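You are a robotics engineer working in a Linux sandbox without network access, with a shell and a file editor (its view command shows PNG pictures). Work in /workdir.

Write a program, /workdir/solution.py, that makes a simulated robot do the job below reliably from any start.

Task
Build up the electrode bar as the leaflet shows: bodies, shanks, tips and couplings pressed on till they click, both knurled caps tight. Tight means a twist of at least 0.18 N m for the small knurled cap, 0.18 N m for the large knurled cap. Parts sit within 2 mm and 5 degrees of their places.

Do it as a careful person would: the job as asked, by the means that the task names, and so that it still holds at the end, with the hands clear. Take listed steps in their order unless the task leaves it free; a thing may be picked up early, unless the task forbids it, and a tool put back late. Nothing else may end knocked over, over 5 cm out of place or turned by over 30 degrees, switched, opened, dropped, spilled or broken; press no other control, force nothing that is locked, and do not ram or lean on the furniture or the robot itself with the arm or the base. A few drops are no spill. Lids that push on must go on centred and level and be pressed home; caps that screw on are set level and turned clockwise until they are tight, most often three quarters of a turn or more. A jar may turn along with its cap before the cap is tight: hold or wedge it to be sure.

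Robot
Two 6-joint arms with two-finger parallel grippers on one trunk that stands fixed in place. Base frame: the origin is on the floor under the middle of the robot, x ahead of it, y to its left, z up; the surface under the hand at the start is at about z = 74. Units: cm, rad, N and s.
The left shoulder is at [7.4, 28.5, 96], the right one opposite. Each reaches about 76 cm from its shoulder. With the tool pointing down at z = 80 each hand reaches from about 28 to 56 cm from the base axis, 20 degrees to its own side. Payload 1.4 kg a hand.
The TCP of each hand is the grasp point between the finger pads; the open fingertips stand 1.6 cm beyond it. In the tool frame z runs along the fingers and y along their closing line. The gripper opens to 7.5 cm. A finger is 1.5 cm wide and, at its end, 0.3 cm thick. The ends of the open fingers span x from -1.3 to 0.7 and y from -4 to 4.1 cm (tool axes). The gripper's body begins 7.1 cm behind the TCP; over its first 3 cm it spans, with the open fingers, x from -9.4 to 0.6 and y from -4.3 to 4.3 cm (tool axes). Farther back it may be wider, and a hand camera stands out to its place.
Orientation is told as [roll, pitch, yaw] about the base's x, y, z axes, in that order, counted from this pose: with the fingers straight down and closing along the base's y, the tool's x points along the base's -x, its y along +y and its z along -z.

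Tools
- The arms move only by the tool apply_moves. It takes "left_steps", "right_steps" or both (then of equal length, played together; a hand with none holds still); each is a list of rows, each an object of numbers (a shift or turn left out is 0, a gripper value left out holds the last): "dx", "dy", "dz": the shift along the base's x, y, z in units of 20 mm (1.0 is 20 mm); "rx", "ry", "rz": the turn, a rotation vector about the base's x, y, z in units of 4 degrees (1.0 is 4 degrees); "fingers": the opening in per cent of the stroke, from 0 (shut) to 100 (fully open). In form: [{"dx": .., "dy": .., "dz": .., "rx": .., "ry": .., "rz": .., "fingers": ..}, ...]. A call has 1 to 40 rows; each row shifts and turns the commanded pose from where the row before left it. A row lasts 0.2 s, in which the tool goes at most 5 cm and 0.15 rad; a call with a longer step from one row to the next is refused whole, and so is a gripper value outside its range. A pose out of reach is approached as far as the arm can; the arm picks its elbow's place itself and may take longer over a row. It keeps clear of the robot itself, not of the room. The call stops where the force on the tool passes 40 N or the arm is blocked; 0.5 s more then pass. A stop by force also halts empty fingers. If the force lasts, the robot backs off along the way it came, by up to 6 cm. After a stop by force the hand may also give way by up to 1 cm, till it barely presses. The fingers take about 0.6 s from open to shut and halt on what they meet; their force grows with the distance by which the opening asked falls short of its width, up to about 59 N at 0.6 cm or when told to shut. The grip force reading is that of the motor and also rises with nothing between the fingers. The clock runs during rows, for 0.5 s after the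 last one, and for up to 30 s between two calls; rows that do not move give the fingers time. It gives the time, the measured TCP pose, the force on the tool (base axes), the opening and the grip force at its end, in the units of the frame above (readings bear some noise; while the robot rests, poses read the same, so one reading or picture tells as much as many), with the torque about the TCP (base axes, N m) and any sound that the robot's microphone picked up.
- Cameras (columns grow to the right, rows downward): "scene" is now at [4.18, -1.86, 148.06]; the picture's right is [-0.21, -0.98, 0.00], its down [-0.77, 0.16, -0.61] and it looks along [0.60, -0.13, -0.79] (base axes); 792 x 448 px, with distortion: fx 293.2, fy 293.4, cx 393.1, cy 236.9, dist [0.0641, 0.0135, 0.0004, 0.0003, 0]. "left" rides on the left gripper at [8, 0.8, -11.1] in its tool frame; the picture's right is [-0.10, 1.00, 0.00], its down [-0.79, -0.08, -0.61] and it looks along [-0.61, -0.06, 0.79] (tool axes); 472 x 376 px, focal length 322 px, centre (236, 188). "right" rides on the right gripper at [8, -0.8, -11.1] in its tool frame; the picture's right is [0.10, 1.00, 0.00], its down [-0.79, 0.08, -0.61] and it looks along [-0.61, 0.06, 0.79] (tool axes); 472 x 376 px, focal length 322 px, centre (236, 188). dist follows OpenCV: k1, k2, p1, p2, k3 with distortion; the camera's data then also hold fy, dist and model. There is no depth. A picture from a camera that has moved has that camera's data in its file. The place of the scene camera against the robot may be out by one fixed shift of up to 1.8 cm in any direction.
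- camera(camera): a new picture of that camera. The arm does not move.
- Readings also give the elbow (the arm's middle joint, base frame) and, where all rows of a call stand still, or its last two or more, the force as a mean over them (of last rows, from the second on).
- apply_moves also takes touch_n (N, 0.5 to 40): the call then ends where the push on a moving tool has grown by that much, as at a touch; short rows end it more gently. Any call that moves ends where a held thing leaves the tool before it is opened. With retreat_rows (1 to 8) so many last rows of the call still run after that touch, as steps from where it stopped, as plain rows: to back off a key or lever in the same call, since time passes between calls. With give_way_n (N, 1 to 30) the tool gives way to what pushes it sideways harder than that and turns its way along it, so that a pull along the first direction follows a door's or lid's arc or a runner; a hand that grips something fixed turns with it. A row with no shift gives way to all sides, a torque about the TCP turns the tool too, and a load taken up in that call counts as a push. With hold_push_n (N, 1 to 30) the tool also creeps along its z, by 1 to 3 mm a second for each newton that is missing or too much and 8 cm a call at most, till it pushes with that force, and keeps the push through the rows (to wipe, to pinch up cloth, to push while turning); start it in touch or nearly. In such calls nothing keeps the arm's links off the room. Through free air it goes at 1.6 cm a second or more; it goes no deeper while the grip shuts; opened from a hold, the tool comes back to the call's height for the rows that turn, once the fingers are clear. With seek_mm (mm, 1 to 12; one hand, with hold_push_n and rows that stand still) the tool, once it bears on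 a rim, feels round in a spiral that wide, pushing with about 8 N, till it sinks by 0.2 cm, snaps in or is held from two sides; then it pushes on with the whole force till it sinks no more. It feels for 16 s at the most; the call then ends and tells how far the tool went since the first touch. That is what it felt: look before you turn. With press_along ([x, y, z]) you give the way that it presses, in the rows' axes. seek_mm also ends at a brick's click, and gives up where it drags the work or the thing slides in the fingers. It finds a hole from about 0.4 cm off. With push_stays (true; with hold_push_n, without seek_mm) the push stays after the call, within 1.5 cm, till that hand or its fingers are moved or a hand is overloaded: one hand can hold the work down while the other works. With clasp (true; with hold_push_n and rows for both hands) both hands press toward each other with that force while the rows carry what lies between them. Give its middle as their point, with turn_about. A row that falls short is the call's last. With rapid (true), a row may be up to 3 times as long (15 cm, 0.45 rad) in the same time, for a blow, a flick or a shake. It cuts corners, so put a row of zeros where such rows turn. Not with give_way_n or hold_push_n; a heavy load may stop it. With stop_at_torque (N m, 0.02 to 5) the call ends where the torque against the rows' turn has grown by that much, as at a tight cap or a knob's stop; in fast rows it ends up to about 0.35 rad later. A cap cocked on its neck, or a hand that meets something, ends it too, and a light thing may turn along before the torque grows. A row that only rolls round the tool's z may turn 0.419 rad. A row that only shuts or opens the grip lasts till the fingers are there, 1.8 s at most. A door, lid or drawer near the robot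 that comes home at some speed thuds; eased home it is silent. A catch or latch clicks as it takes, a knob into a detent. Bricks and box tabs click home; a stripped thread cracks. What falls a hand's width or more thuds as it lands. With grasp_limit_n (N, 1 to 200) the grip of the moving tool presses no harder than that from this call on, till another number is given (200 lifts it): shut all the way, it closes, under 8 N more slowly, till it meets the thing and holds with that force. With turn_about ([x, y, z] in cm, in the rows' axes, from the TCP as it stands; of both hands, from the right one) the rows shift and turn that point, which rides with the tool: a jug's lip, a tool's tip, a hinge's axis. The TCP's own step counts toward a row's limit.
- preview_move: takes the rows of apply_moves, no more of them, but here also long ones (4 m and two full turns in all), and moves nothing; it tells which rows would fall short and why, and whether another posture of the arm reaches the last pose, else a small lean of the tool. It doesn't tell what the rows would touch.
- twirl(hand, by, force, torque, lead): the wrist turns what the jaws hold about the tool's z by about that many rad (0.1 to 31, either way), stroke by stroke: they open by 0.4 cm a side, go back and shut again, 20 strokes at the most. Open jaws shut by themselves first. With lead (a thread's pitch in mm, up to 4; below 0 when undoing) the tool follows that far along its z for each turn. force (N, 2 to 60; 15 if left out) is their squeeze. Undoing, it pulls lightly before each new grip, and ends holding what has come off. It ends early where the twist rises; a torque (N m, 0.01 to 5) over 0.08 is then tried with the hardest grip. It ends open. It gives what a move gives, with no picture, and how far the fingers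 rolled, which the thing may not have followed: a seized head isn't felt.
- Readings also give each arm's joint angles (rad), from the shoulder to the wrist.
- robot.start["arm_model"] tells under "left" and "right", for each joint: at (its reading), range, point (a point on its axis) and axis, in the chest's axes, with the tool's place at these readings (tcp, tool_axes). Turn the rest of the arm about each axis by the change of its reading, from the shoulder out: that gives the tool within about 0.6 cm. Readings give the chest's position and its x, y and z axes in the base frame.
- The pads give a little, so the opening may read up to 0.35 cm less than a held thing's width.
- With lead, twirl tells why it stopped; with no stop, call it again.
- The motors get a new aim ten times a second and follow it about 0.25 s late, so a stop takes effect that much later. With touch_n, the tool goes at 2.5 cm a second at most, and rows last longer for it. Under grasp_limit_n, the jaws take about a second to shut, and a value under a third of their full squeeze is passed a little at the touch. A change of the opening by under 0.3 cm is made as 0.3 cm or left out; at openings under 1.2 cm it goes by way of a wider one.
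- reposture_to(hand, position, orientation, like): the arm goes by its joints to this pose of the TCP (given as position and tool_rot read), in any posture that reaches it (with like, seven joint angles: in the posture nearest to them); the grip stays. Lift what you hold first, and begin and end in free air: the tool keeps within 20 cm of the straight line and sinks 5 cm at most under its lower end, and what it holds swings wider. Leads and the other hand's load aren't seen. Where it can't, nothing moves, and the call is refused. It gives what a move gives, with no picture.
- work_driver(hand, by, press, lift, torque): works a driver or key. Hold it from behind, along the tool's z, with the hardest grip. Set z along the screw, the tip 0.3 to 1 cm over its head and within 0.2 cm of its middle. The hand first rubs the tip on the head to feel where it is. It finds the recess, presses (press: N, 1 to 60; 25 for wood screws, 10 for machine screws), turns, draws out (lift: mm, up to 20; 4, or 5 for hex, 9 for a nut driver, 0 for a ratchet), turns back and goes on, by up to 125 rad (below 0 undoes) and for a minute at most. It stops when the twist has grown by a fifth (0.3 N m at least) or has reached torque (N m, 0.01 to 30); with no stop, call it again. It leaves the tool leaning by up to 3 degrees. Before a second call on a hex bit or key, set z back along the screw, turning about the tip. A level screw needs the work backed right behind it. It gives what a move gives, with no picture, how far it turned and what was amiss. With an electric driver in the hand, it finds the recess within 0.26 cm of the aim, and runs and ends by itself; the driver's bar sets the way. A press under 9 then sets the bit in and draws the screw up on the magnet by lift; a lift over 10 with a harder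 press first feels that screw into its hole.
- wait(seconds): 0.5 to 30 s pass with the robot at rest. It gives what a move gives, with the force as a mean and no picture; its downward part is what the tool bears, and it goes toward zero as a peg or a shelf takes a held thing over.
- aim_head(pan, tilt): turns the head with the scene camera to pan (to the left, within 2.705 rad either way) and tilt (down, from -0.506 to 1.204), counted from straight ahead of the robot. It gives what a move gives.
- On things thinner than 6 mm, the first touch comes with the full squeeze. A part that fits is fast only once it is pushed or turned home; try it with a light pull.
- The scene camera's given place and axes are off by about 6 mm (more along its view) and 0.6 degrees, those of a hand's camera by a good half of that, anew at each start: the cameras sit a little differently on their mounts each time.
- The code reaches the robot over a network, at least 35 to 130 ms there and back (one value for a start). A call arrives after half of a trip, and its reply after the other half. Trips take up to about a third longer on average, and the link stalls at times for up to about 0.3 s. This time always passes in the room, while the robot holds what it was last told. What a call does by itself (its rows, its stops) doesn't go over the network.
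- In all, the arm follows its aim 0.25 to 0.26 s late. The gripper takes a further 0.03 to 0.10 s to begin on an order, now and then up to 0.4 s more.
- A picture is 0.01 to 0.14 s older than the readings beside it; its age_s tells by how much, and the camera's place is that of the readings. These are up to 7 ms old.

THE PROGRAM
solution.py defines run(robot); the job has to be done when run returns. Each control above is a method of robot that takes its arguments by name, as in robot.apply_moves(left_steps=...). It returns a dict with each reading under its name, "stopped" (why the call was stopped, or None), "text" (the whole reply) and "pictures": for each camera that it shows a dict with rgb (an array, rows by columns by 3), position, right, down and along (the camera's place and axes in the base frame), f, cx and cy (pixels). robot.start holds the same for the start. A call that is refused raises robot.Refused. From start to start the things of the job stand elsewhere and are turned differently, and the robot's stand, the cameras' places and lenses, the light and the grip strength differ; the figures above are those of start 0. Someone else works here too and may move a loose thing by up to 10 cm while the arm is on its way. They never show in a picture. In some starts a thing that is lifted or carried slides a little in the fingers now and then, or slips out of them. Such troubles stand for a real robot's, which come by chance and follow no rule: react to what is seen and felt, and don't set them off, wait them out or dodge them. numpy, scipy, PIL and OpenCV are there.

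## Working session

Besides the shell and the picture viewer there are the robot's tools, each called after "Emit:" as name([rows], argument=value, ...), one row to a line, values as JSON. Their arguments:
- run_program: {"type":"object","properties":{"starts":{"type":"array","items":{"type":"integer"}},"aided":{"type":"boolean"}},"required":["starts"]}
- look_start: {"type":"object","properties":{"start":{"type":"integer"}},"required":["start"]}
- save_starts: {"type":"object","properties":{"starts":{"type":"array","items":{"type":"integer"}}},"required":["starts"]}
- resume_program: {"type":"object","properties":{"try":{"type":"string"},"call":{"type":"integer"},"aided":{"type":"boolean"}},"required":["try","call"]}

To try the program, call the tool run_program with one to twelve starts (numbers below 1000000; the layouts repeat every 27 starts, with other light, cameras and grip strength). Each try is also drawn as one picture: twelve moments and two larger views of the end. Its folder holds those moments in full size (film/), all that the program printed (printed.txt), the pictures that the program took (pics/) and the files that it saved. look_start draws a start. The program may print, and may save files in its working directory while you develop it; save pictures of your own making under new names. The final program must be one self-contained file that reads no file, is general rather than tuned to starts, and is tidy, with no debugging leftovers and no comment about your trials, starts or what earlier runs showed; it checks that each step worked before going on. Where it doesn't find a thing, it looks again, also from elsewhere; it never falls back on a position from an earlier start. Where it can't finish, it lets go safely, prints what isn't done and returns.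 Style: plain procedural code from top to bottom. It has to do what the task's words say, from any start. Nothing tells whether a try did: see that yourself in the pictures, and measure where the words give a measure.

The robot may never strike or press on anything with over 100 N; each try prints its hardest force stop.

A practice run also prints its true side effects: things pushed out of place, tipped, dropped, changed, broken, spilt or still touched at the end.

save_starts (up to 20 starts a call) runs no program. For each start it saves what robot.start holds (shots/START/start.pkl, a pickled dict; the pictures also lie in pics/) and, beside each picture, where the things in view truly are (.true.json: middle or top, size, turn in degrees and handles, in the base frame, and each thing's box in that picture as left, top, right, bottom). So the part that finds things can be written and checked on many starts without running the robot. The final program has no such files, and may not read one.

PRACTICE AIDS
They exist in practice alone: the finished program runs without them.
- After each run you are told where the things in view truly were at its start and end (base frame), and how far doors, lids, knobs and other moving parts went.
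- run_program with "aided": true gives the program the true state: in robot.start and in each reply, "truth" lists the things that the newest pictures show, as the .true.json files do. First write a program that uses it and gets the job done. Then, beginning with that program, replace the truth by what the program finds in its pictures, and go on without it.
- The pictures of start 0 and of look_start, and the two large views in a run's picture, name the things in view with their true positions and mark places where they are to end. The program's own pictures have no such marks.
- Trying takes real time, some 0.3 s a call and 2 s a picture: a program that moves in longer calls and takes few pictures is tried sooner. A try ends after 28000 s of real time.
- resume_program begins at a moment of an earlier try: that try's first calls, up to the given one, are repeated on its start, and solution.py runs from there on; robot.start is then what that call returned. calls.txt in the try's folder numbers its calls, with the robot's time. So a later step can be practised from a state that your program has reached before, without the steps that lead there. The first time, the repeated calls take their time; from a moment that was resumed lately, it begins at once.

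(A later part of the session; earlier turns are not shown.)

```bash
cd /workdir; ls -R runs/003_start0; head -60 runs/003_start0/printed.txt; cat runs/003_start0/calls.txt
```

```text
runs/003_start0:
calls.txt
film
film.png
pics
printed.txt
solution.py

runs/003_start0/film:
00_0s.png
01_0s.png
02_5s.png
03_5s.png
04_5s.png
05_10s.png
06_10s.png
07_15s.png
08_15s.png
09_15s.png
10_15s.png
11_15s.png

runs/003_start0/pics:
000_left.json
000_left.png
000_right.json
000_right.png
000_scene.json
000_scene.png
003_scene.json
003_scene.png
005_right.json
005_right.png
008_right.json
008_right.png
010_right.json
010_right.png
012_right.json
012_right.png
014_right.json
014_right.png
017_right.json
017_right.png
/workdir/runs/003_start0 ['.link', 'solution.py', 'printed.txt', 'pics'] ['Refused', '__class__', '__delattr__', '__dict__', '__dir__', '__doc__', '__eq__', '__firstlineno__', '__format__', '__ge__', '__getattr__', '__getattribute__', '__getstate__', '__gt__', '__hash__', '__init__', '__init_subclass__', '__le__', '__lt__', '__module__', '__ne__', '__new__', '__reduce__', '__reduce_ex__', '__repr__', '__setattr__', '__sizeof__', '__static_attributes__', '__str__', '__subclasshook__', '__weakref__', '_answer', '_n', 'start']
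dict_keys(['stopped', 'text', 'time', 'left_position', 'left_tool_rot', 'left_force', 'left_moment', 'left_finger_gap', 'left_grasp_force', 'left_joint angles', 'left_elbow', 'right_position', 'right_tool_rot', 'right_force', 'right_moment', 'right_finger_gap', 'right_grasp_force', 'right_joint angles', 'right_elbow', 'chest position', 'chest axes', 'head pan, tilt', 'truth', 'pictures', 'arm_model'])
time: 3.4
left_position: [24.86, 40.04, 99.88]
left_tool_rot: [0.012, 0.001, 0.0]
left_force: [-2.1, -2.4, -2.9]
left_moment: [0.08, 0.03, 0.06]
left_finger_gap: 7.49
left_grasp_force: 0.0
left_joint angles: [-0.4, -0.073, 0.0, 1.822, 1.389, 1.581, -0.4]
left_elbow: [6.11, 29.99, 122.3]
right_position: [24.98, -40.13, 99.85]
right_tool_rot: [-0.005, 0.005, 0.0]
right_force: [0.2, 1.8, -1.0]
right_moment: [-0.07, -0.03, -0.05]
right_finger_gap: 7.49
right_grasp_force: 0.1
right_joint angles: [-0.405, -0.061, 0.0, 1.813, 1.395, 1.578, -0.405]
right_elbow: [6.41, -30.1, 122.4]
left joints allow a turn about the tool's z of: [1.745, -2.618]
right joints allow a turn about the tool's z of: [2.618, -1.745]
chest position: [-0.01, 0.0, 96.0]
chest axes: [[1.0, 0.0, 0.0], [0.0, 1.0, 0.0], [0.0, 0.0, 1.0]]
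head pan, tilt: [-0.209, 0.909]
['stopped', 'text', 'time', 'left_position', 'left_tool_rot', 'left_force', 'left_moment', 'left_finger_gap', 'left_grasp_force', 'left_joint angles', 'left_elbow', 'right_position', 'right_tool_rot', 'right_force', 'right_moment', 'right_finger_gap', 'right_grasp_force', 'right_joint angles', 'right_elbow', "left joints allow a turn about the tool's z of", "right joints allow a turn about the tool's z of", 'chest position', 'chest axes', 'head pan, tilt', 'truth', 'pictures'] []
real 1.8394203186035156
time: 4.5
left_position: [24.87, 40.04, 99.88]
left_tool_rot: [0.012, 0.0, 0.0]
left_force: [-0.5, -0.2, -1.3]
left_moment: [0.09, 0.02, 0.02]
left_finger_gap: 7.49
left_grasp_force: 0.0
left_joint angles: [-0.4, -0.073, 0.0, 1.822, 1.389, 1.583, -0.4]
left_elbow: [6.11, 29.99, 122.3]
right_position: [24.98, -40.13, 99.88]
right_tool_rot: [-0.005, 0.004, 0.0]
right_force: [2.0, 0.1, 0.0]
right_moment: [-0.02, 0.02, -0.03]
right_finger_gap: 7.49
right_grasp_force: 0.0
right_joint angles: [-0.405, -0.063, 0.0, 1.813, 1.393, 1.578, -0.405]
right_elbow: [6.31, -30.1, 122.31]
chest position: [-0.01, 0.0, 96.0]
chest axes: [[1.0, 0.0, 0.0], [0.0, 1.0, 0.0], [0.0, 0.0, 1.0]]
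head pan, tilt: [-0.099, 0.949]
['stopped', 'text', 'time', 'left_position', 'left_tool_rot', 'left_force', 'left_moment', 'left_finger_gap', 'left_grasp_force', 'left_joint angles', 'left_elbow', 'right_position', 'right_tool_rot', 'right_force', 'right_moment', 'right_finger_gap', 'right_grasp_force', 'right_joint angles', 'right_elbow', 'chest position', 'chest axes', 'head pan, tilt', 'truth', 'pictures'] []
taken
['stopped', 'text', 'taken', 'truth', 'pictures'] ['scene']
time: 8.6
left_position: [24.87, 40.05, 99.89]
left_tool_rot: [0.012, 0.0, 0.0]
left_force: [-0.6, -2.0, -0.1]
left_moment: [0.06, -0.01, 0.02]
left_finger_gap: 7.49
left_grasp_force: 0.0
left_joint angles: [-0.4, -0.073, 0.0, 1.82, 1.389, 1.581, -0.4]
left_elbow: [6.11, 29.99, 122.3]
right_position: [59.82, -4.02, 98.85]
right_tool_rot: [0.014, -0.998, -0.012]
1 3.4 s apply_moves
2 4.5 s aim_head
3 4.5 s camera
4 8.6 s apply_moves
5 8.7 s camera
6 9.8 s apply_moves
7 9.9 s camera
8 11.2 s apply_moves
9 11.3 s camera
10 12.4 s apply_moves
11 12.5 s camera
12 13.8 s apply_moves
13 13.9 s camera
14 15.0 s apply_moves
15 15.1 s camera
16 15.1 s preview_move
```

```bash
cd /workdir; cat > mont.py <<'E'
import sys,cv2,numpy as np
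# usage: mont.py out cols scale rot files...
out,cols,sc,rot=sys.argv[1],int(sys.argv[2]),float(sys.argv[3]),int(sys.argv[4])
ims=[]
for f in sys.argv[5:]:
    im=cv2.imread(f)
    if rot and 'scene' not in f: im=im[::-1,::-1]
    im=cv2.resize(im,None,fx=sc,fy=sc,interpolation=cv2.INTER_CUBIC if sc>=1 else cv2.INTER_AREA)
    cv2.putText(im,f.split('/')[-1][:-4],(4,14),0,0.5,(0,255,255),1)
    ims.append(im)
H=max(i.shape[0] for i in ims);W=max(i.shape[1] for i in ims)
ims=[np.pad(i,((0,H-i.shape[0]),(0,W-i.shape[1]),(0,0))) for i in ims]
while len(ims)%cols: ims.append(ims[0]*0)
cv2.imwrite(out,np.vstack([np.hstack(ims[i:i+cols]) for i in range(0,len(ims),cols)]))
E
P=runs/003_start0/pics; python3 mont.py tmp/a.png 2 1.8 1 $P/005_right.png $P/008_right.png $P/010_right.png $P/012_right.png $P/014_right.png $P/017_right.png;  python3 mont.py tmp/b.png 1 2 1 $P/003_scene.png
```

```text
(no output)
```

View /workdir/tmp/a.png

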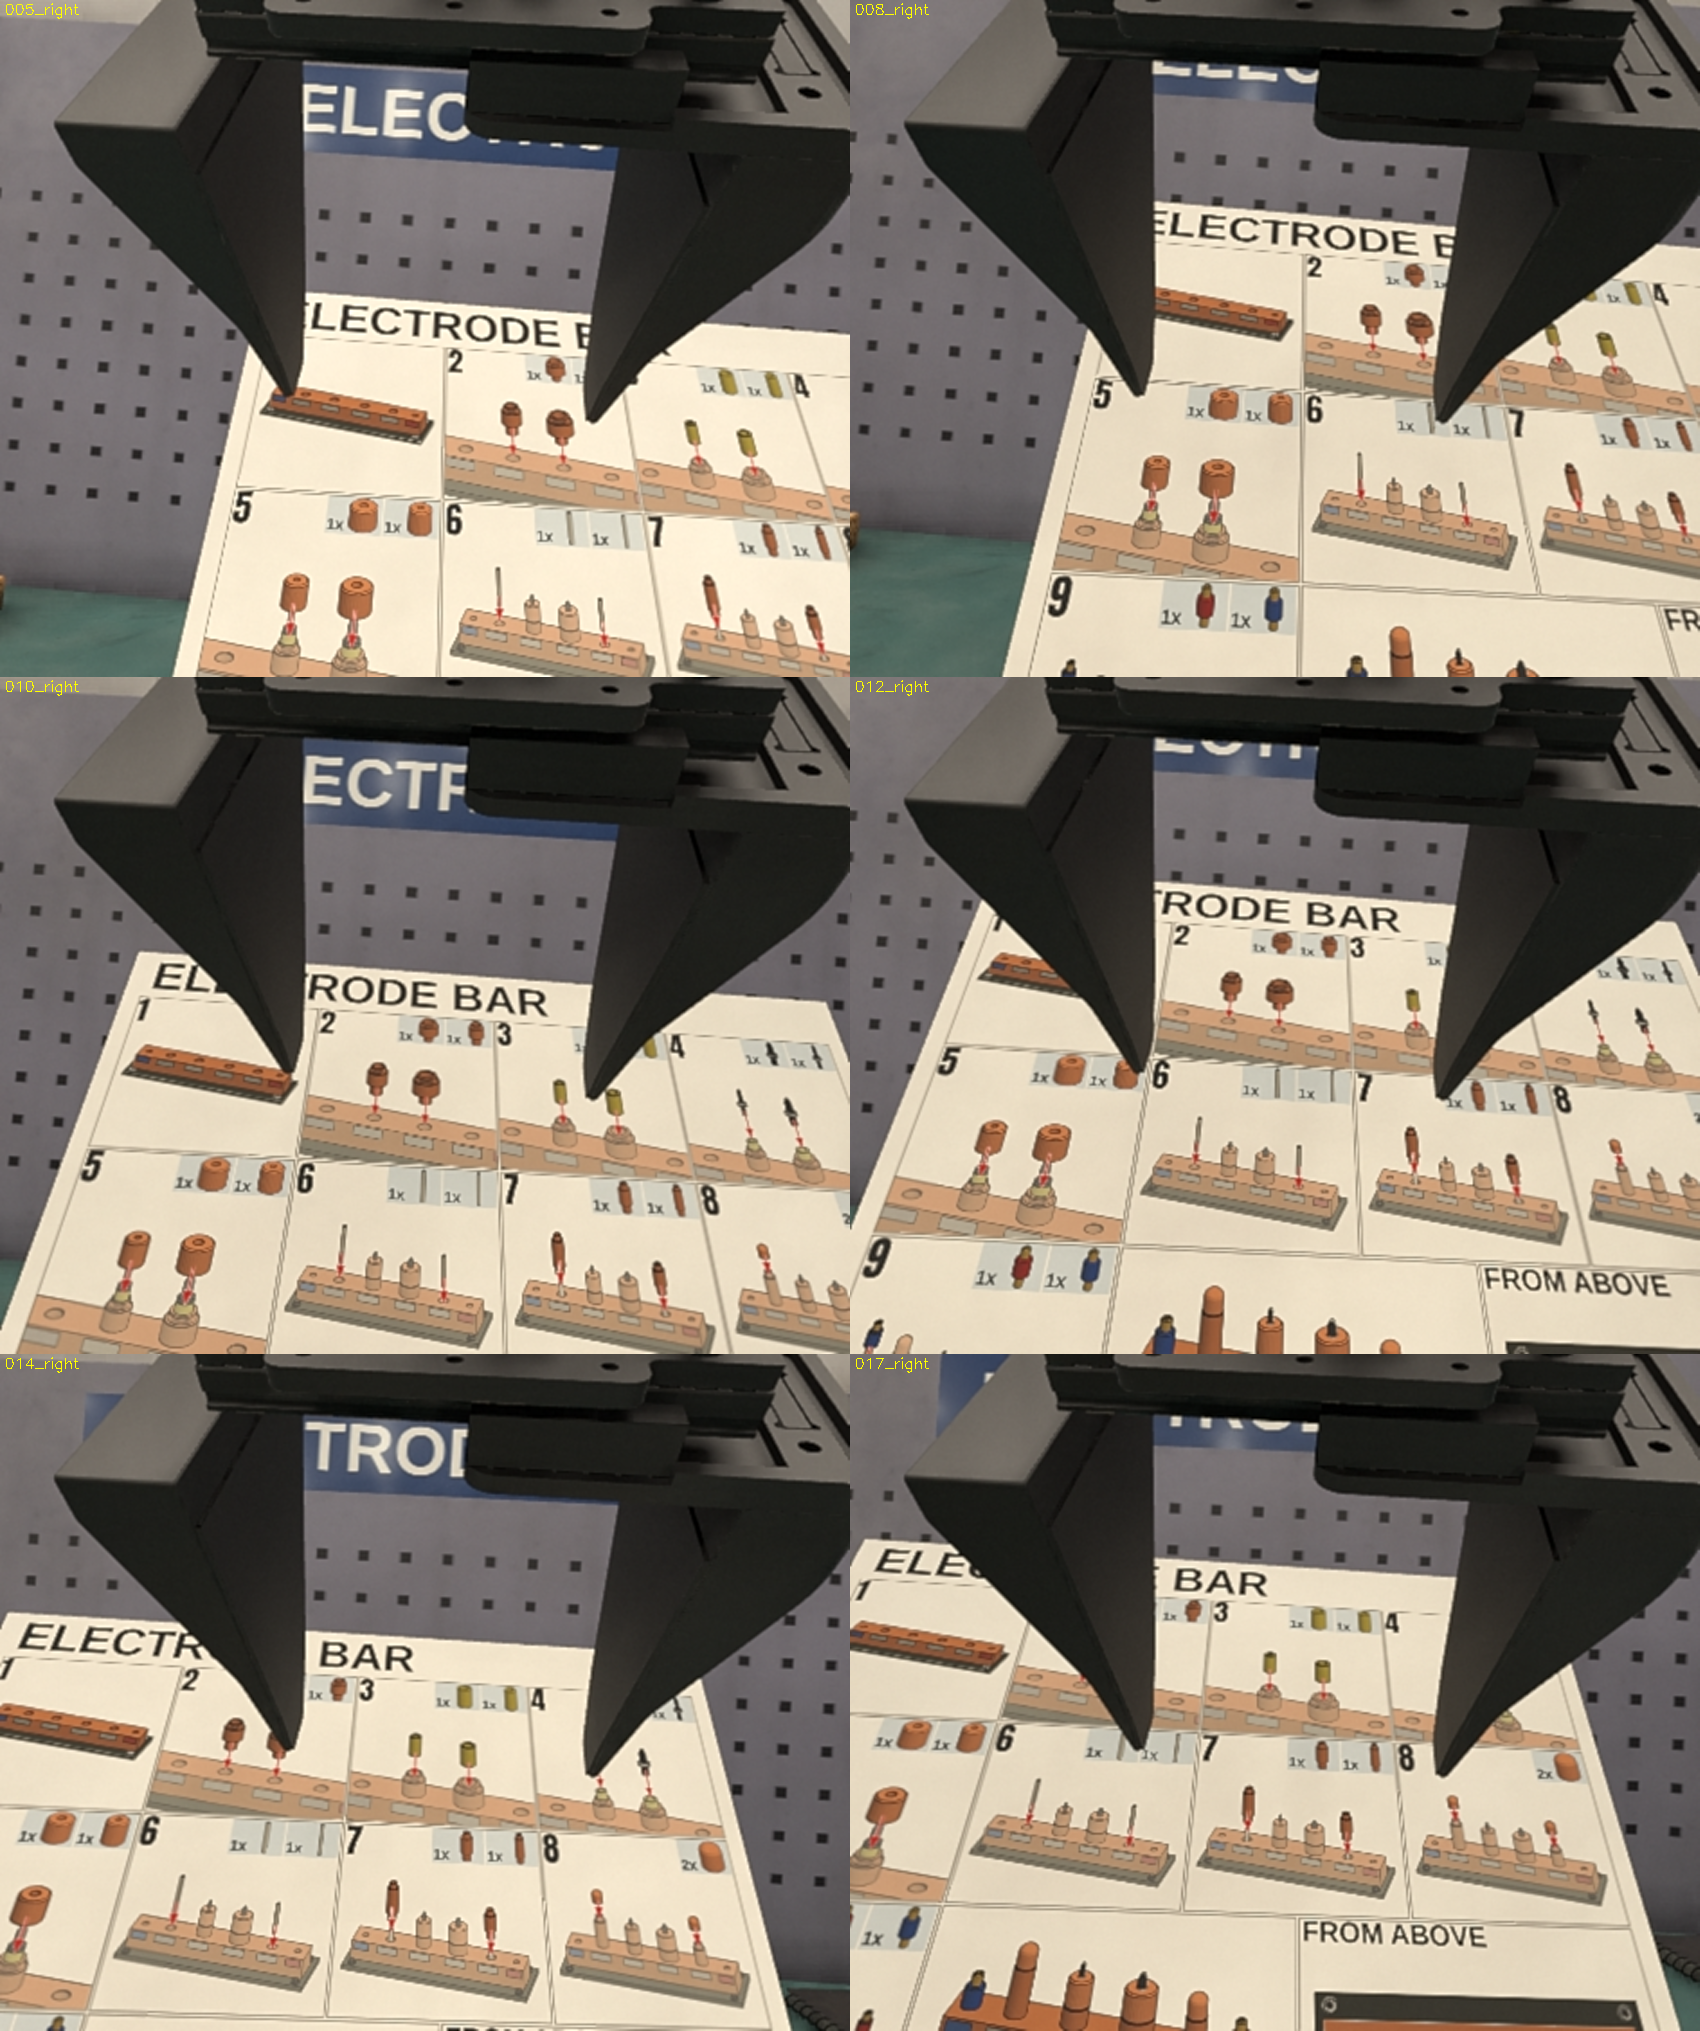

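View /workdir/tmp/b.png

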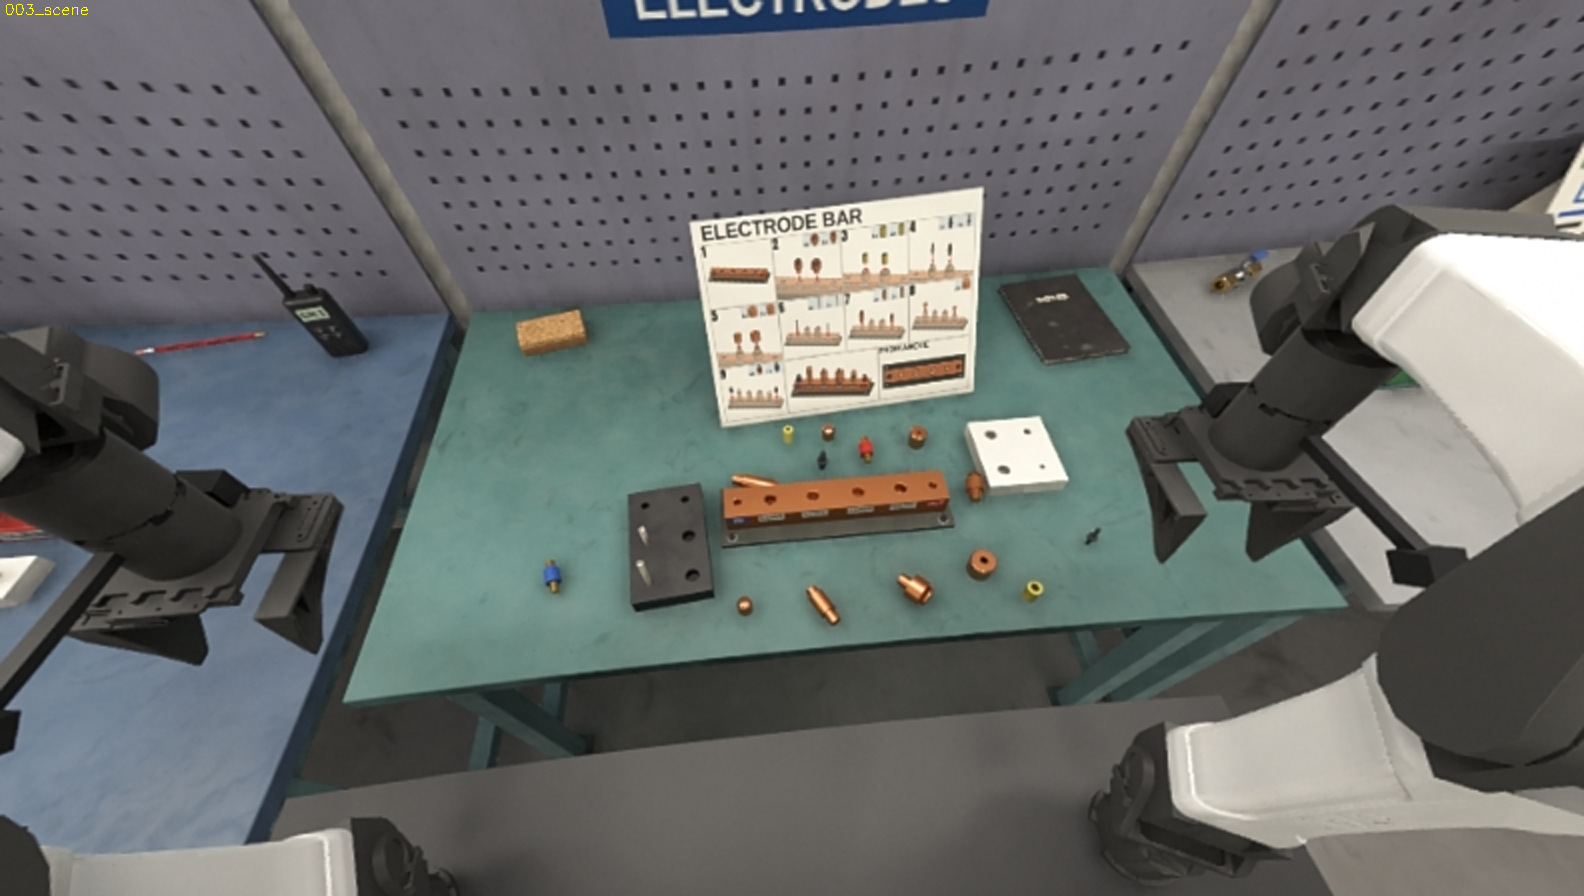

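```bash
cd /workdir; cat > solution.py <<'E'
import numpy as np, os, sys, pickle, time
from scipy.spatial.transform import Rotation as Rot
R0=np.diag([-1.,1,-1])
def rmat(rpy): return Rot.from_euler('xyz',rpy).as_matrix()@R0
def run(robot):
    st=robot.start
    cmd={h:[np.array(st[h+'_position']),rmat(st[h+'_tool_rot'])] for h in('left','right')}
    def rows(h,p,R,n=None,f=None):
        p0,Ra=cmd[h]; d=np.array(p)-p0; rv=Rot.from_matrix(R@Ra.T).as_rotvec()
        n=n or int(max(np.linalg.norm(d)/3,np.linalg.norm(rv)/0.12))+1
        r=dict(zip(['dx','dy','dz','rx','ry','rz'],[float(x) for x in list(d/n/2)+list(np.degrees(rv)/n/4)]))
        if f is not None: r['fingers']=f
        cmd[h]=[np.array(p,float),R]
        return [r]*n
    log=[]
    def go(h,p,rpy,f=None):
        r=robot.apply_moves(**{h+'_steps':rows(h,p,rmat(rpy),f=f)})
        print(h,p,rpy,'->',r[h+'_position'],r[h+'_tool_rot'],r[h+'_force'],r[h+'_joint angles'],r['stopped'])
        return r
    def pic(h,r):
        c=robot.camera(camera=h); log.append((r,c))
    r=robot.apply_moves(left_steps=rows('left',[25,40,100],rmat([0,0,0]),14),right_steps=rows('right',[40,-20,97],rmat([0,0,0]),14))
    for p in ([70,-2,90],[70,-12,90],[70,-21,90],[68,-21,84],[68,-12,84],[68,-2,84]):
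        pic('right',go('right',p,[0,-0.7,0]))
    go('right',[55,-10,90],[0,0,0])
    for p in ([56,-10,82],[56,-22,82],[48,-31.8,81],[46,-22,82],[46,-10,82],[46,0,82],[34,-7,79],[35,-19.4,79],[36,-31,79],[40,-44,80]):
        pic('right',go('right',p,[0,0,0]))
    go('right',[40,-30,90],[0,0,0])
    for p in ([41,28,86],[41,28,79],[41,28,88],[41,15,88],[35,3,88],[35,3,79]):
        pic('left',go('left',p,[0,0,0]))
    go('left',[35,3,90],[0,0,0])
    pic('left',go('left',[35,3,90],[0,0,0],0))
    pickle.dump(log,open('log.pkl','wb'))
E
```

```text
(no output)
```

Emit:
run_program(starts=[0], aided=true)

```text
start 0: the program ran to its end; ended at 43 s after 50 calls; force stops 0; side effects: none; picture: runs/004_start0/film.png
truly, at the start (base frame, cm): long water tube middle [37.7, 14.8, 78.5], turned -85.0 degrees; short water tube middle [43.7, 15.3, 77.5], turned -85.0 degrees; small insulating bush middle [61.5, -5.6, 75.4], turned 77.0 degrees; small ceramic pin middle [39.1, -44.7, 76.1], turned -174.0 degrees; large insulating bush middle [32.2, -34.3, 75.4], turned 87.0 degrees; large ceramic pin middle [55.6, -10.3, 76.1], turned -76.0 degrees; long copper shank middle [52.4, -0.3, 75.9], turned -21.0 degrees; domed welding tip middle [61.6, -12.0, 75.1], turned -58.0 degrees; short copper shank middle [33.1, -7.4, 75.1], turned -151.0 degrees; domed welding tip middle [34.0, 2.7, 75.1], turned 167.0 degrees; small electrode body middle [48.9, -31.8, 75.3], turned -104.0 degrees; small knurled cap middle [58.8, -25.6, 75.4], turned 68.0 degrees; large electrode body middle [34.1, -19.4, 75.7], turned 45.0 degrees; large knurled cap middle [36.6, -29.0, 75.4], turned -97.0 degrees; blue water coupling middle [40.9, 28.0, 75.0],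 turned -164.0 degrees; red water coupling middle [57.6, -17.3, 75.0], turned 178.0 degrees
truly, at the end (base frame, cm): long water tube middle [37.7, 14.8, 78.5], turned -85.0 degrees; short water tube middle [43.7, 15.3, 77.5], turned -85.0 degrees; small insulating bush middle [61.5, -5.6, 75.4], turned 77.0 degrees; small ceramic pin middle [39.1, -44.7, 76.1], turned -174.0 degrees; large insulating bush middle [32.2, -34.3, 75.4], turned 87.0 degrees; large ceramic pin middle [55.6, -10.3, 76.1], turned -76.0 degrees; long copper shank middle [52.4, -0.3, 75.9], turned -21.0 degrees; domed welding tip middle [61.6, -12.0, 75.1], turned -58.0 degrees; short copper shank middle [33.1, -7.4, 75.1], turned -151.0 degrees; domed welding tip middle [34.0, 2.7, 75.1], turned 167.0 degrees; small electrode body middle [48.9, -31.8, 75.3], turned -104.0 degrees; small knurled cap middle [58.8, -25.6, 75.4], turned 68.0 degrees; large electrode body middle [34.1, -19.4, 75.7], turned 45.0 degrees; large knurled cap middle [36.6, -29.0, 75.4], turned -97.0 degrees; blue water coupling middle [40.9, 28.0, 75.0], turned -164.0 degrees; red water coupling middle [57.6, -17.3, 75.0], turned 178.0 degrees
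035] None
right [48, -31.8, 81] [0, 0, 0] -> [37.11, -37.93, 82.29] [0.005, 0.147, 0.0] [7.6, -0.4, -1.7] [-0.209, 0.63, 0.0, 1.672, 0.984, 1.595, -0.208] None
right [46, -22, 82] [0, 0, 0] -> [35.3, -28.43, 83.37] [0.0, 0.144, 0.002] [5.7, 0.4, -2.5] [0.044, 0.522, 0.0, 1.801, 0.962, 1.564, 0.042] None
right [46, -10, 82] [0, 0, 0] -> [35.23, -16.62, 83.58] [0.002, 0.136, 0.002] [-3.2, -0.8, -0.1] [0.356, 0.585, 0.0, 1.686, 0.998, 1.522, 0.351] None
right [46, 0, 82] [0, 0, 0] -> [35.26, -6.47, 83.62] [0.002, 0.136, 0.002] [-6.0, -4.3, -0.3] [0.579, 0.749, 0.0, 1.405, 1.101, 1.494, 0.574] None
right [34, -7, 79] [0, 0, 0] -> [23.08, -13.43, 80.51] [-0.004, 0.143, 0.002] [3.8, 1.3, -0.5] [0.611, 0.36, 0.0, 2.192, 0.71, 1.492, 0.604] None
right [35, -19.4, 79] [0, 0, 0] -> [23.99, -25.82, 80.49] [0.003, 0.145, 0.002] [0.7, 2.7, -0.8] [0.168, 0.246, 0.0, 2.358, 0.679, 1.545, 0.162] None
right [36, -31, 79] [0, 0, 0] -> [25.14, -37.34, 80.44] [0.004, 0.136, 0.002] [-2.9, 1.9, 0.6] [-0.279, 0.295, 0.0, 2.288, 0.689, 1.606, -0.279] None
right [40, -44, 80] [0, 0, 0] -> [29.22, -50.45, 81.69] [0.004, 0.136, 0.002] [-3.8, 2.3, 0.5] [-0.602, 0.55, 0.0, 1.831, 0.874, 1.646, -0.599] None
right [40, -30, 90] [0, 0, 0] -> [29.07, -36.51, 91.19] [0.002, 0.148, 0.001] [4.6, -1.5, -0.8] [-0.215, 0.213, 0.0, 1.899, 1.176, 1.6, -0.215] None
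left [41, 28, 86] [0, 0, 0] -> [40.57, 28.31, 85.97] [0.005, 0.0, -0.002] [-6.8, 1.7, -0.1] [0.045, 0.531, 0.0, 1.635, 0.976, 1.576, 0.044] None
left [41, 28, 79] [0, 0, 0] -> [40.98, 28.22, 79.17] [0.003, -0.009, -0.002] [-1.2, -0.3, 2.2] [0.047, 0.654, 0.0, 1.731, 0.747, 1.576, 0.045] None
left [41, 28, 88] [0, 0, 0] -> [40.8, 28.33, 87.59] [0.005, 0.007, 0.0] [0.9, 1.4, -1.4] [0.044, 0.525, 0.0, 1.576, 1.045, 1.576, 0.044] None
left [41, 15, 88] [0, 0, 0] -> [40.98, 15.16, 88.01] [0.0, -0.007, -0.004] [-3.6, 2.1, 0.1] [0.361, 0.616, 0.0, 1.412, 1.105, 1.573, 0.36] None
left [35, 3, 88] [0, 0, 0] -> [34.94, 3.08, 87.93] [-0.005, -0.005, -0.003] [-3.1, 3.9, -1.4] [0.679, 0.649, 0.0, 1.365, 1.121, 1.571, 0.675] None
left [35, 3, 79] [0, 0, 0] -> [35.11, 2.88, 79.39] [-0.007, -0.007, -0.004] [2.8, -2.1, 1.0] [0.681, 0.771, 0.0, 1.511, 0.85, 1.569, 0.677] None
left [35, 3, 90] [0, 0, 0] -> [34.84, 3.08, 89.46] [0.004, 0.007, -0.004] [5.6, -3.4, 0.0] [0.681, 0.651, 0.0, 1.3, 1.197, 1.569, 0.677] None
left [35, 3, 90] [0, 0, 0] -> [34.92, 3.08, 89.57] [0.005, 0.005, 0.0] [0.1, 0.5, -1.2] [0.681, 0.651, 0.0, 1.295, 1.203, 1.571, 0.679] None
```

```bash
cd /workdir; head -10 runs/004_start0/printed.txt; P=runs/004_start0/pics; python3 mont.py tmp/a.png 4 1 1 $(ls $P/*.png | tail -23); python3 - <<'E'
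import pickle
log=pickle.load(open('/workdir/runs/004_start0/log.pkl','rb'))
for r,c in log[:8]: print([l for l in r['text'].split('\n') if ':' not in l or len(l)>70])
E
```

```text
right [70, -2, 90] [0, -0.7, 0] -> [56.06, -10.72, 93.82] [0.009, -0.394, -0.002] [-5.6, -2.1, -0.6] [0.38, 1.084, 0.0, 0.344, 1.342, 1.705, 0.356] None
right [70, -12, 90] [0, -0.7, 0] -> [55.53, -20.22, 92.59] [-0.011, -0.347, 0.002] [11.0, 2.4, 3.3] [0.204, 0.831, 0.0, 0.867, 1.105, 1.649, 0.19] None
right [70, -21, 90] [0, -0.7, 0] -> [55.74, -29.32, 92.59] [-0.005, -0.363, 0.0] [5.7, 0.6, 1.3] [0.016, 0.757, 0.0, 0.997, 1.025, 1.581, 0.016] None
right [68, -21, 84] [0, -0.7, 0] -> [53.72, -29.32, 86.93] [-0.007, -0.365, 0.0] [7.2, 0.7, 0.6] [0.017, 0.682, 0.0, 1.351, 0.744, 1.583, 0.016] None
right [68, -12, 84] [0, -0.7, 0] -> [53.75, -20.45, 87.25] [0.002, -0.379, 0.002] [-0.3, -0.7, 1.0] [0.206, 0.71, 0.0, 1.293, 0.766, 1.644, 0.19] None
right [68, -2, 84] [0, -0.7, 0] -> [53.66, -10.53, 87.17] [0.002, -0.377, 0.002] [-7.2, -3.3, -0.9] [0.403, 0.855, 0.0, 1.042, 0.895, 1.712, 0.375] None
right [55, -10, 90] [0, 0, 0] -> [45.72, -15.88, 90.86] [0.023, 0.061, 0.003] [3.2, 0.8, -1.3] [0.297, 0.881, 0.0, 0.859, 1.452, 1.531, 0.293] None
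right [56, -10, 82] [0, 0, 0] -> [45.16, -16.26, 83.77] [0.0, 0.134, 0.002] [-10.3, -2.8, -0.3] [0.291, 0.972, 0.0, 0.993, 1.306, 1.532, 0.288] None
right [56, -22, 82] [0, 0, 0] -> [44.65, -28.3, 83.43] [0.005, 0.151, 0.002] [2.7, 0.2, 0.1] [0.037, 0.873, 0.0, 1.194, 1.223, 1.56, 0.035] None
right [48, -31.8, 81] [0, 0, 0] -> [37.11, -37.93, 82.29] [0.005, 0.147, 0.0] [7.6, -0.4, -1.7] [-0.209, 0.63, 0.0, 1.672, 0.984, 1.595, -0.208] None
["right hand out of reach, approached as far as the arm can: row 7 (row 7: the arm can't take that pose from this posture; short by 2.0 cm and 0.035 rad)"]
[]
[]
[]
[]
[]
[]
[]
```

View /workdir/tmp/a.png

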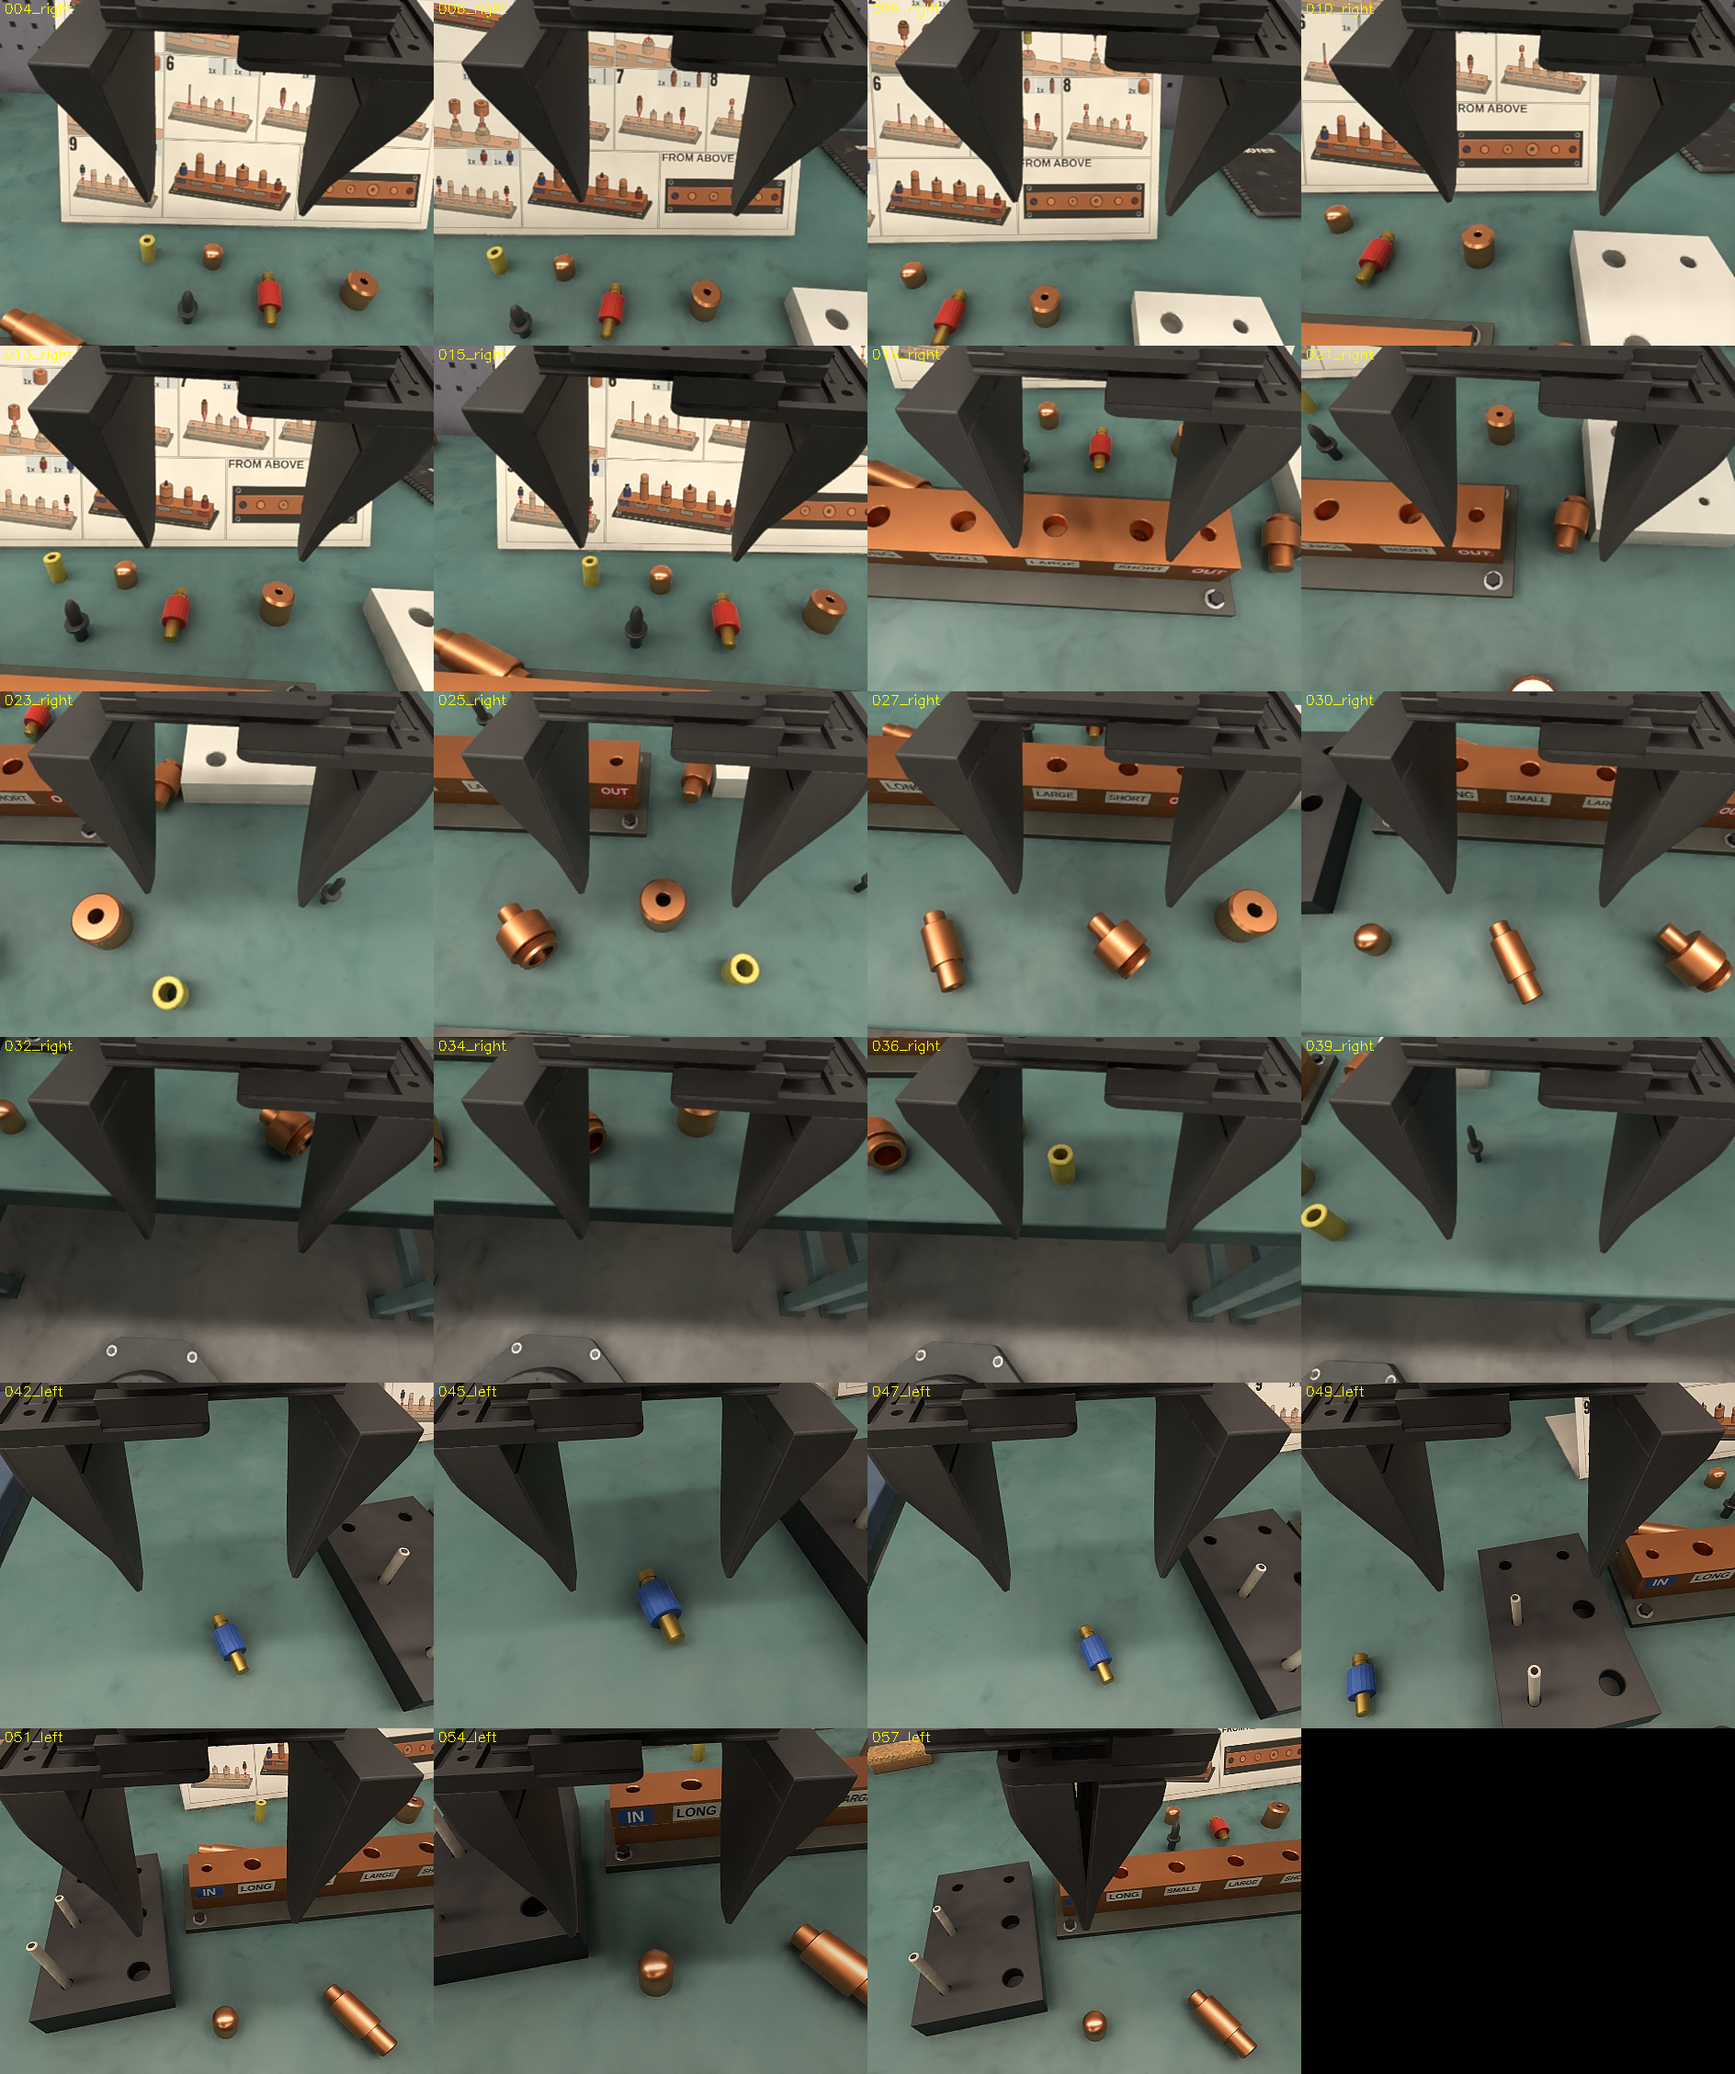

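```bash
cd /workdir; python3 - <<'E'
import cv2,numpy as np
P='runs/004_start0/pics/'
L=[('025_right',100,266),('027_right',81,281),('027_right',272,278),('023_right',110,250),('023_right',185,328),('015_right',220,306),('015_right',318,297),('045_left',246,242),('054_left',241,263),('021_right',293,192),('036_right',25,120),('049_left',290,290)]
ims=[]
for f,u,v in L:
    im=cv2.imread(P+f+'.png')[::-1,::-1]
    im=np.pad(im,((60,60),(60,60),(0,0)))[v+5:v+115,u+5:u+115]
    ims.append(cv2.resize(im,None,fx=3.6,fy=3.6,interpolation=cv2.INTER_CUBIC))
cv2.imwrite('tmp/a.png',np.vstack([np.hstack(ims[i:i+4]) for i in (0,4,8)]))
import json,collections
names=collections.Counter(); odd=[]; pos=collections.defaultdict(list)
for s in range(20):
    T={}
    for c in ['scene','left','right']:
        for t in json.load(open(f'/workdir/shots/{s}/pics/000_{c}.true.json'))['things']:
            T[(t['name'],tuple(t['centre']))]=t
    for k,t in T.items():
        names[(t['name'],tuple(t['size']),t.get('tilt'),t['centre'][2])]+=1
        pos[t['name']].append(t['centre'][:2]+[t['yaw']])
for k in sorted(names): print(k,names[k])
for k,v in pos.items(): print(k,np.min(v,0),np.max(v,0))
E
```

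```text
('black shank holder', (10.4, 17.0, 2.8), 0, 75.4) 10
('blue water coupling', (2.0, 2.0, 4.8), 90, 75.0) 18
('blue water coupling', (2.0, 2.0, 4.8), 97, 75.1) 1
('blue water coupling', (2.0, 2.0, 4.8), 99, 75.1) 1
('domed welding tip', (2.0, 2.0, 2.3), 0, 75.1) 39
('large ceramic pin', (1.7, 1.7, 4.2), 0, 76.1) 19
('large electrode body', (3.4, 3.4, 4.4), 90, 75.7) 19
('large insulating bush', (1.8, 1.8, 2.8), 0, 75.4) 20
('large knurled cap', (3.4, 3.4, 2.8), 0, 75.4) 20
('long copper shank', (2.2, 2.2, 7.6), 90, 75.1) 19
('long copper shank', (2.2, 2.2, 7.6), 90, 75.9) 1
('long water tube', (0.7, 0.7, 7.8), 0, 78.5) 17
('red water coupling', (2.0, 2.0, 4.8), 90, 75.0) 19
('red water coupling', (2.0, 2.0, 4.8), 90, 75.8) 1
('short copper shank', (2.2, 2.2, 5.6), 90, 75.1) 18
('short copper shank', (2.2, 2.2, 5.6), 91, 75.1) 1
('short copper shank', (2.2, 2.2, 5.6), 99, 75.4) 1
('short water tube', (0.7, 0.7, 5.8), 0, 77.5) 13
('small ceramic pin', (1.3, 1.3, 4.2), 0, 76.1) 16
('small ceramic pin', (1.3, 1.3, 4.2), 0, 76.9) 3
('small ceramic pin', (1.3, 1.3, 4.2), 1, 77.1) 1
('small electrode body', (2.6, 2.6, 4.4), 90, 75.3) 17
('small electrode body', (2.6, 2.6, 4.4), 99, 75.5) 1
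('small insulating bush', (1.4, 1.4, 2.8), 0, 75.4) 20
('small knurled cap', (2.6, 2.6, 2.8), 0, 75.4) 20
('white stem holder', (11.2, 12.0, 2.6), 0, 75.3) 5
long water tube [  36.1    9.4 -128. ] [ 53.7  38.7 -69. ]
short water tube [  42.     9.5 -128. ] [ 56.6  36.  -69. ]
small insulating bush [  33.6  -43.2 -140. ] [ 61.9  18.7 178. ]
small ceramic pin [  36.7  -46.1 -174. ] [ 69.5  11.9 176. ]
large insulating bush [  30.7  -37.1 -167. ] [ 75.5  20.3 159. ]
large ceramic pin [  32.9  -48.1 -155. ] [ 68.6   7.5 180. ]
long copper shank [  31.3  -10.6 -122. ] [ 64.2  41.1 171. ]
domed welding tip [  30.2  -22.2 -170. ] [ 74.8  39.1 174. ]
short copper shank [  32.4  -17.3 -160. ] [ 74.2  37.9 166. ]
small electrode body [  36.1  -49.4 -141. ] [ 62.1   1.9 164. ]
small knurled cap [  33.4  -53.6 -172. ] [ 65.8  14.3 150. ]
large electrode body [  31.   -34.6 -168. ] [ 65.2   6.6 162. ]
large knurled cap [  33.   -65.8 -180. ] [ 70.1   4.3 140. ]
blue water coupling [  31.8   -9.1 -180. ] [ 66.5  34.9 178. ]
red water coupling [  35.6  -17.3 -177. ] [ 65.5  36.9 178. ]
black shank holder [  48.8   13.2 -104. ] [ 61.2  36.  -82. ]
white stem holder [ 54. -39. -90.] [ 60.2 -28.1 -72. ]
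```

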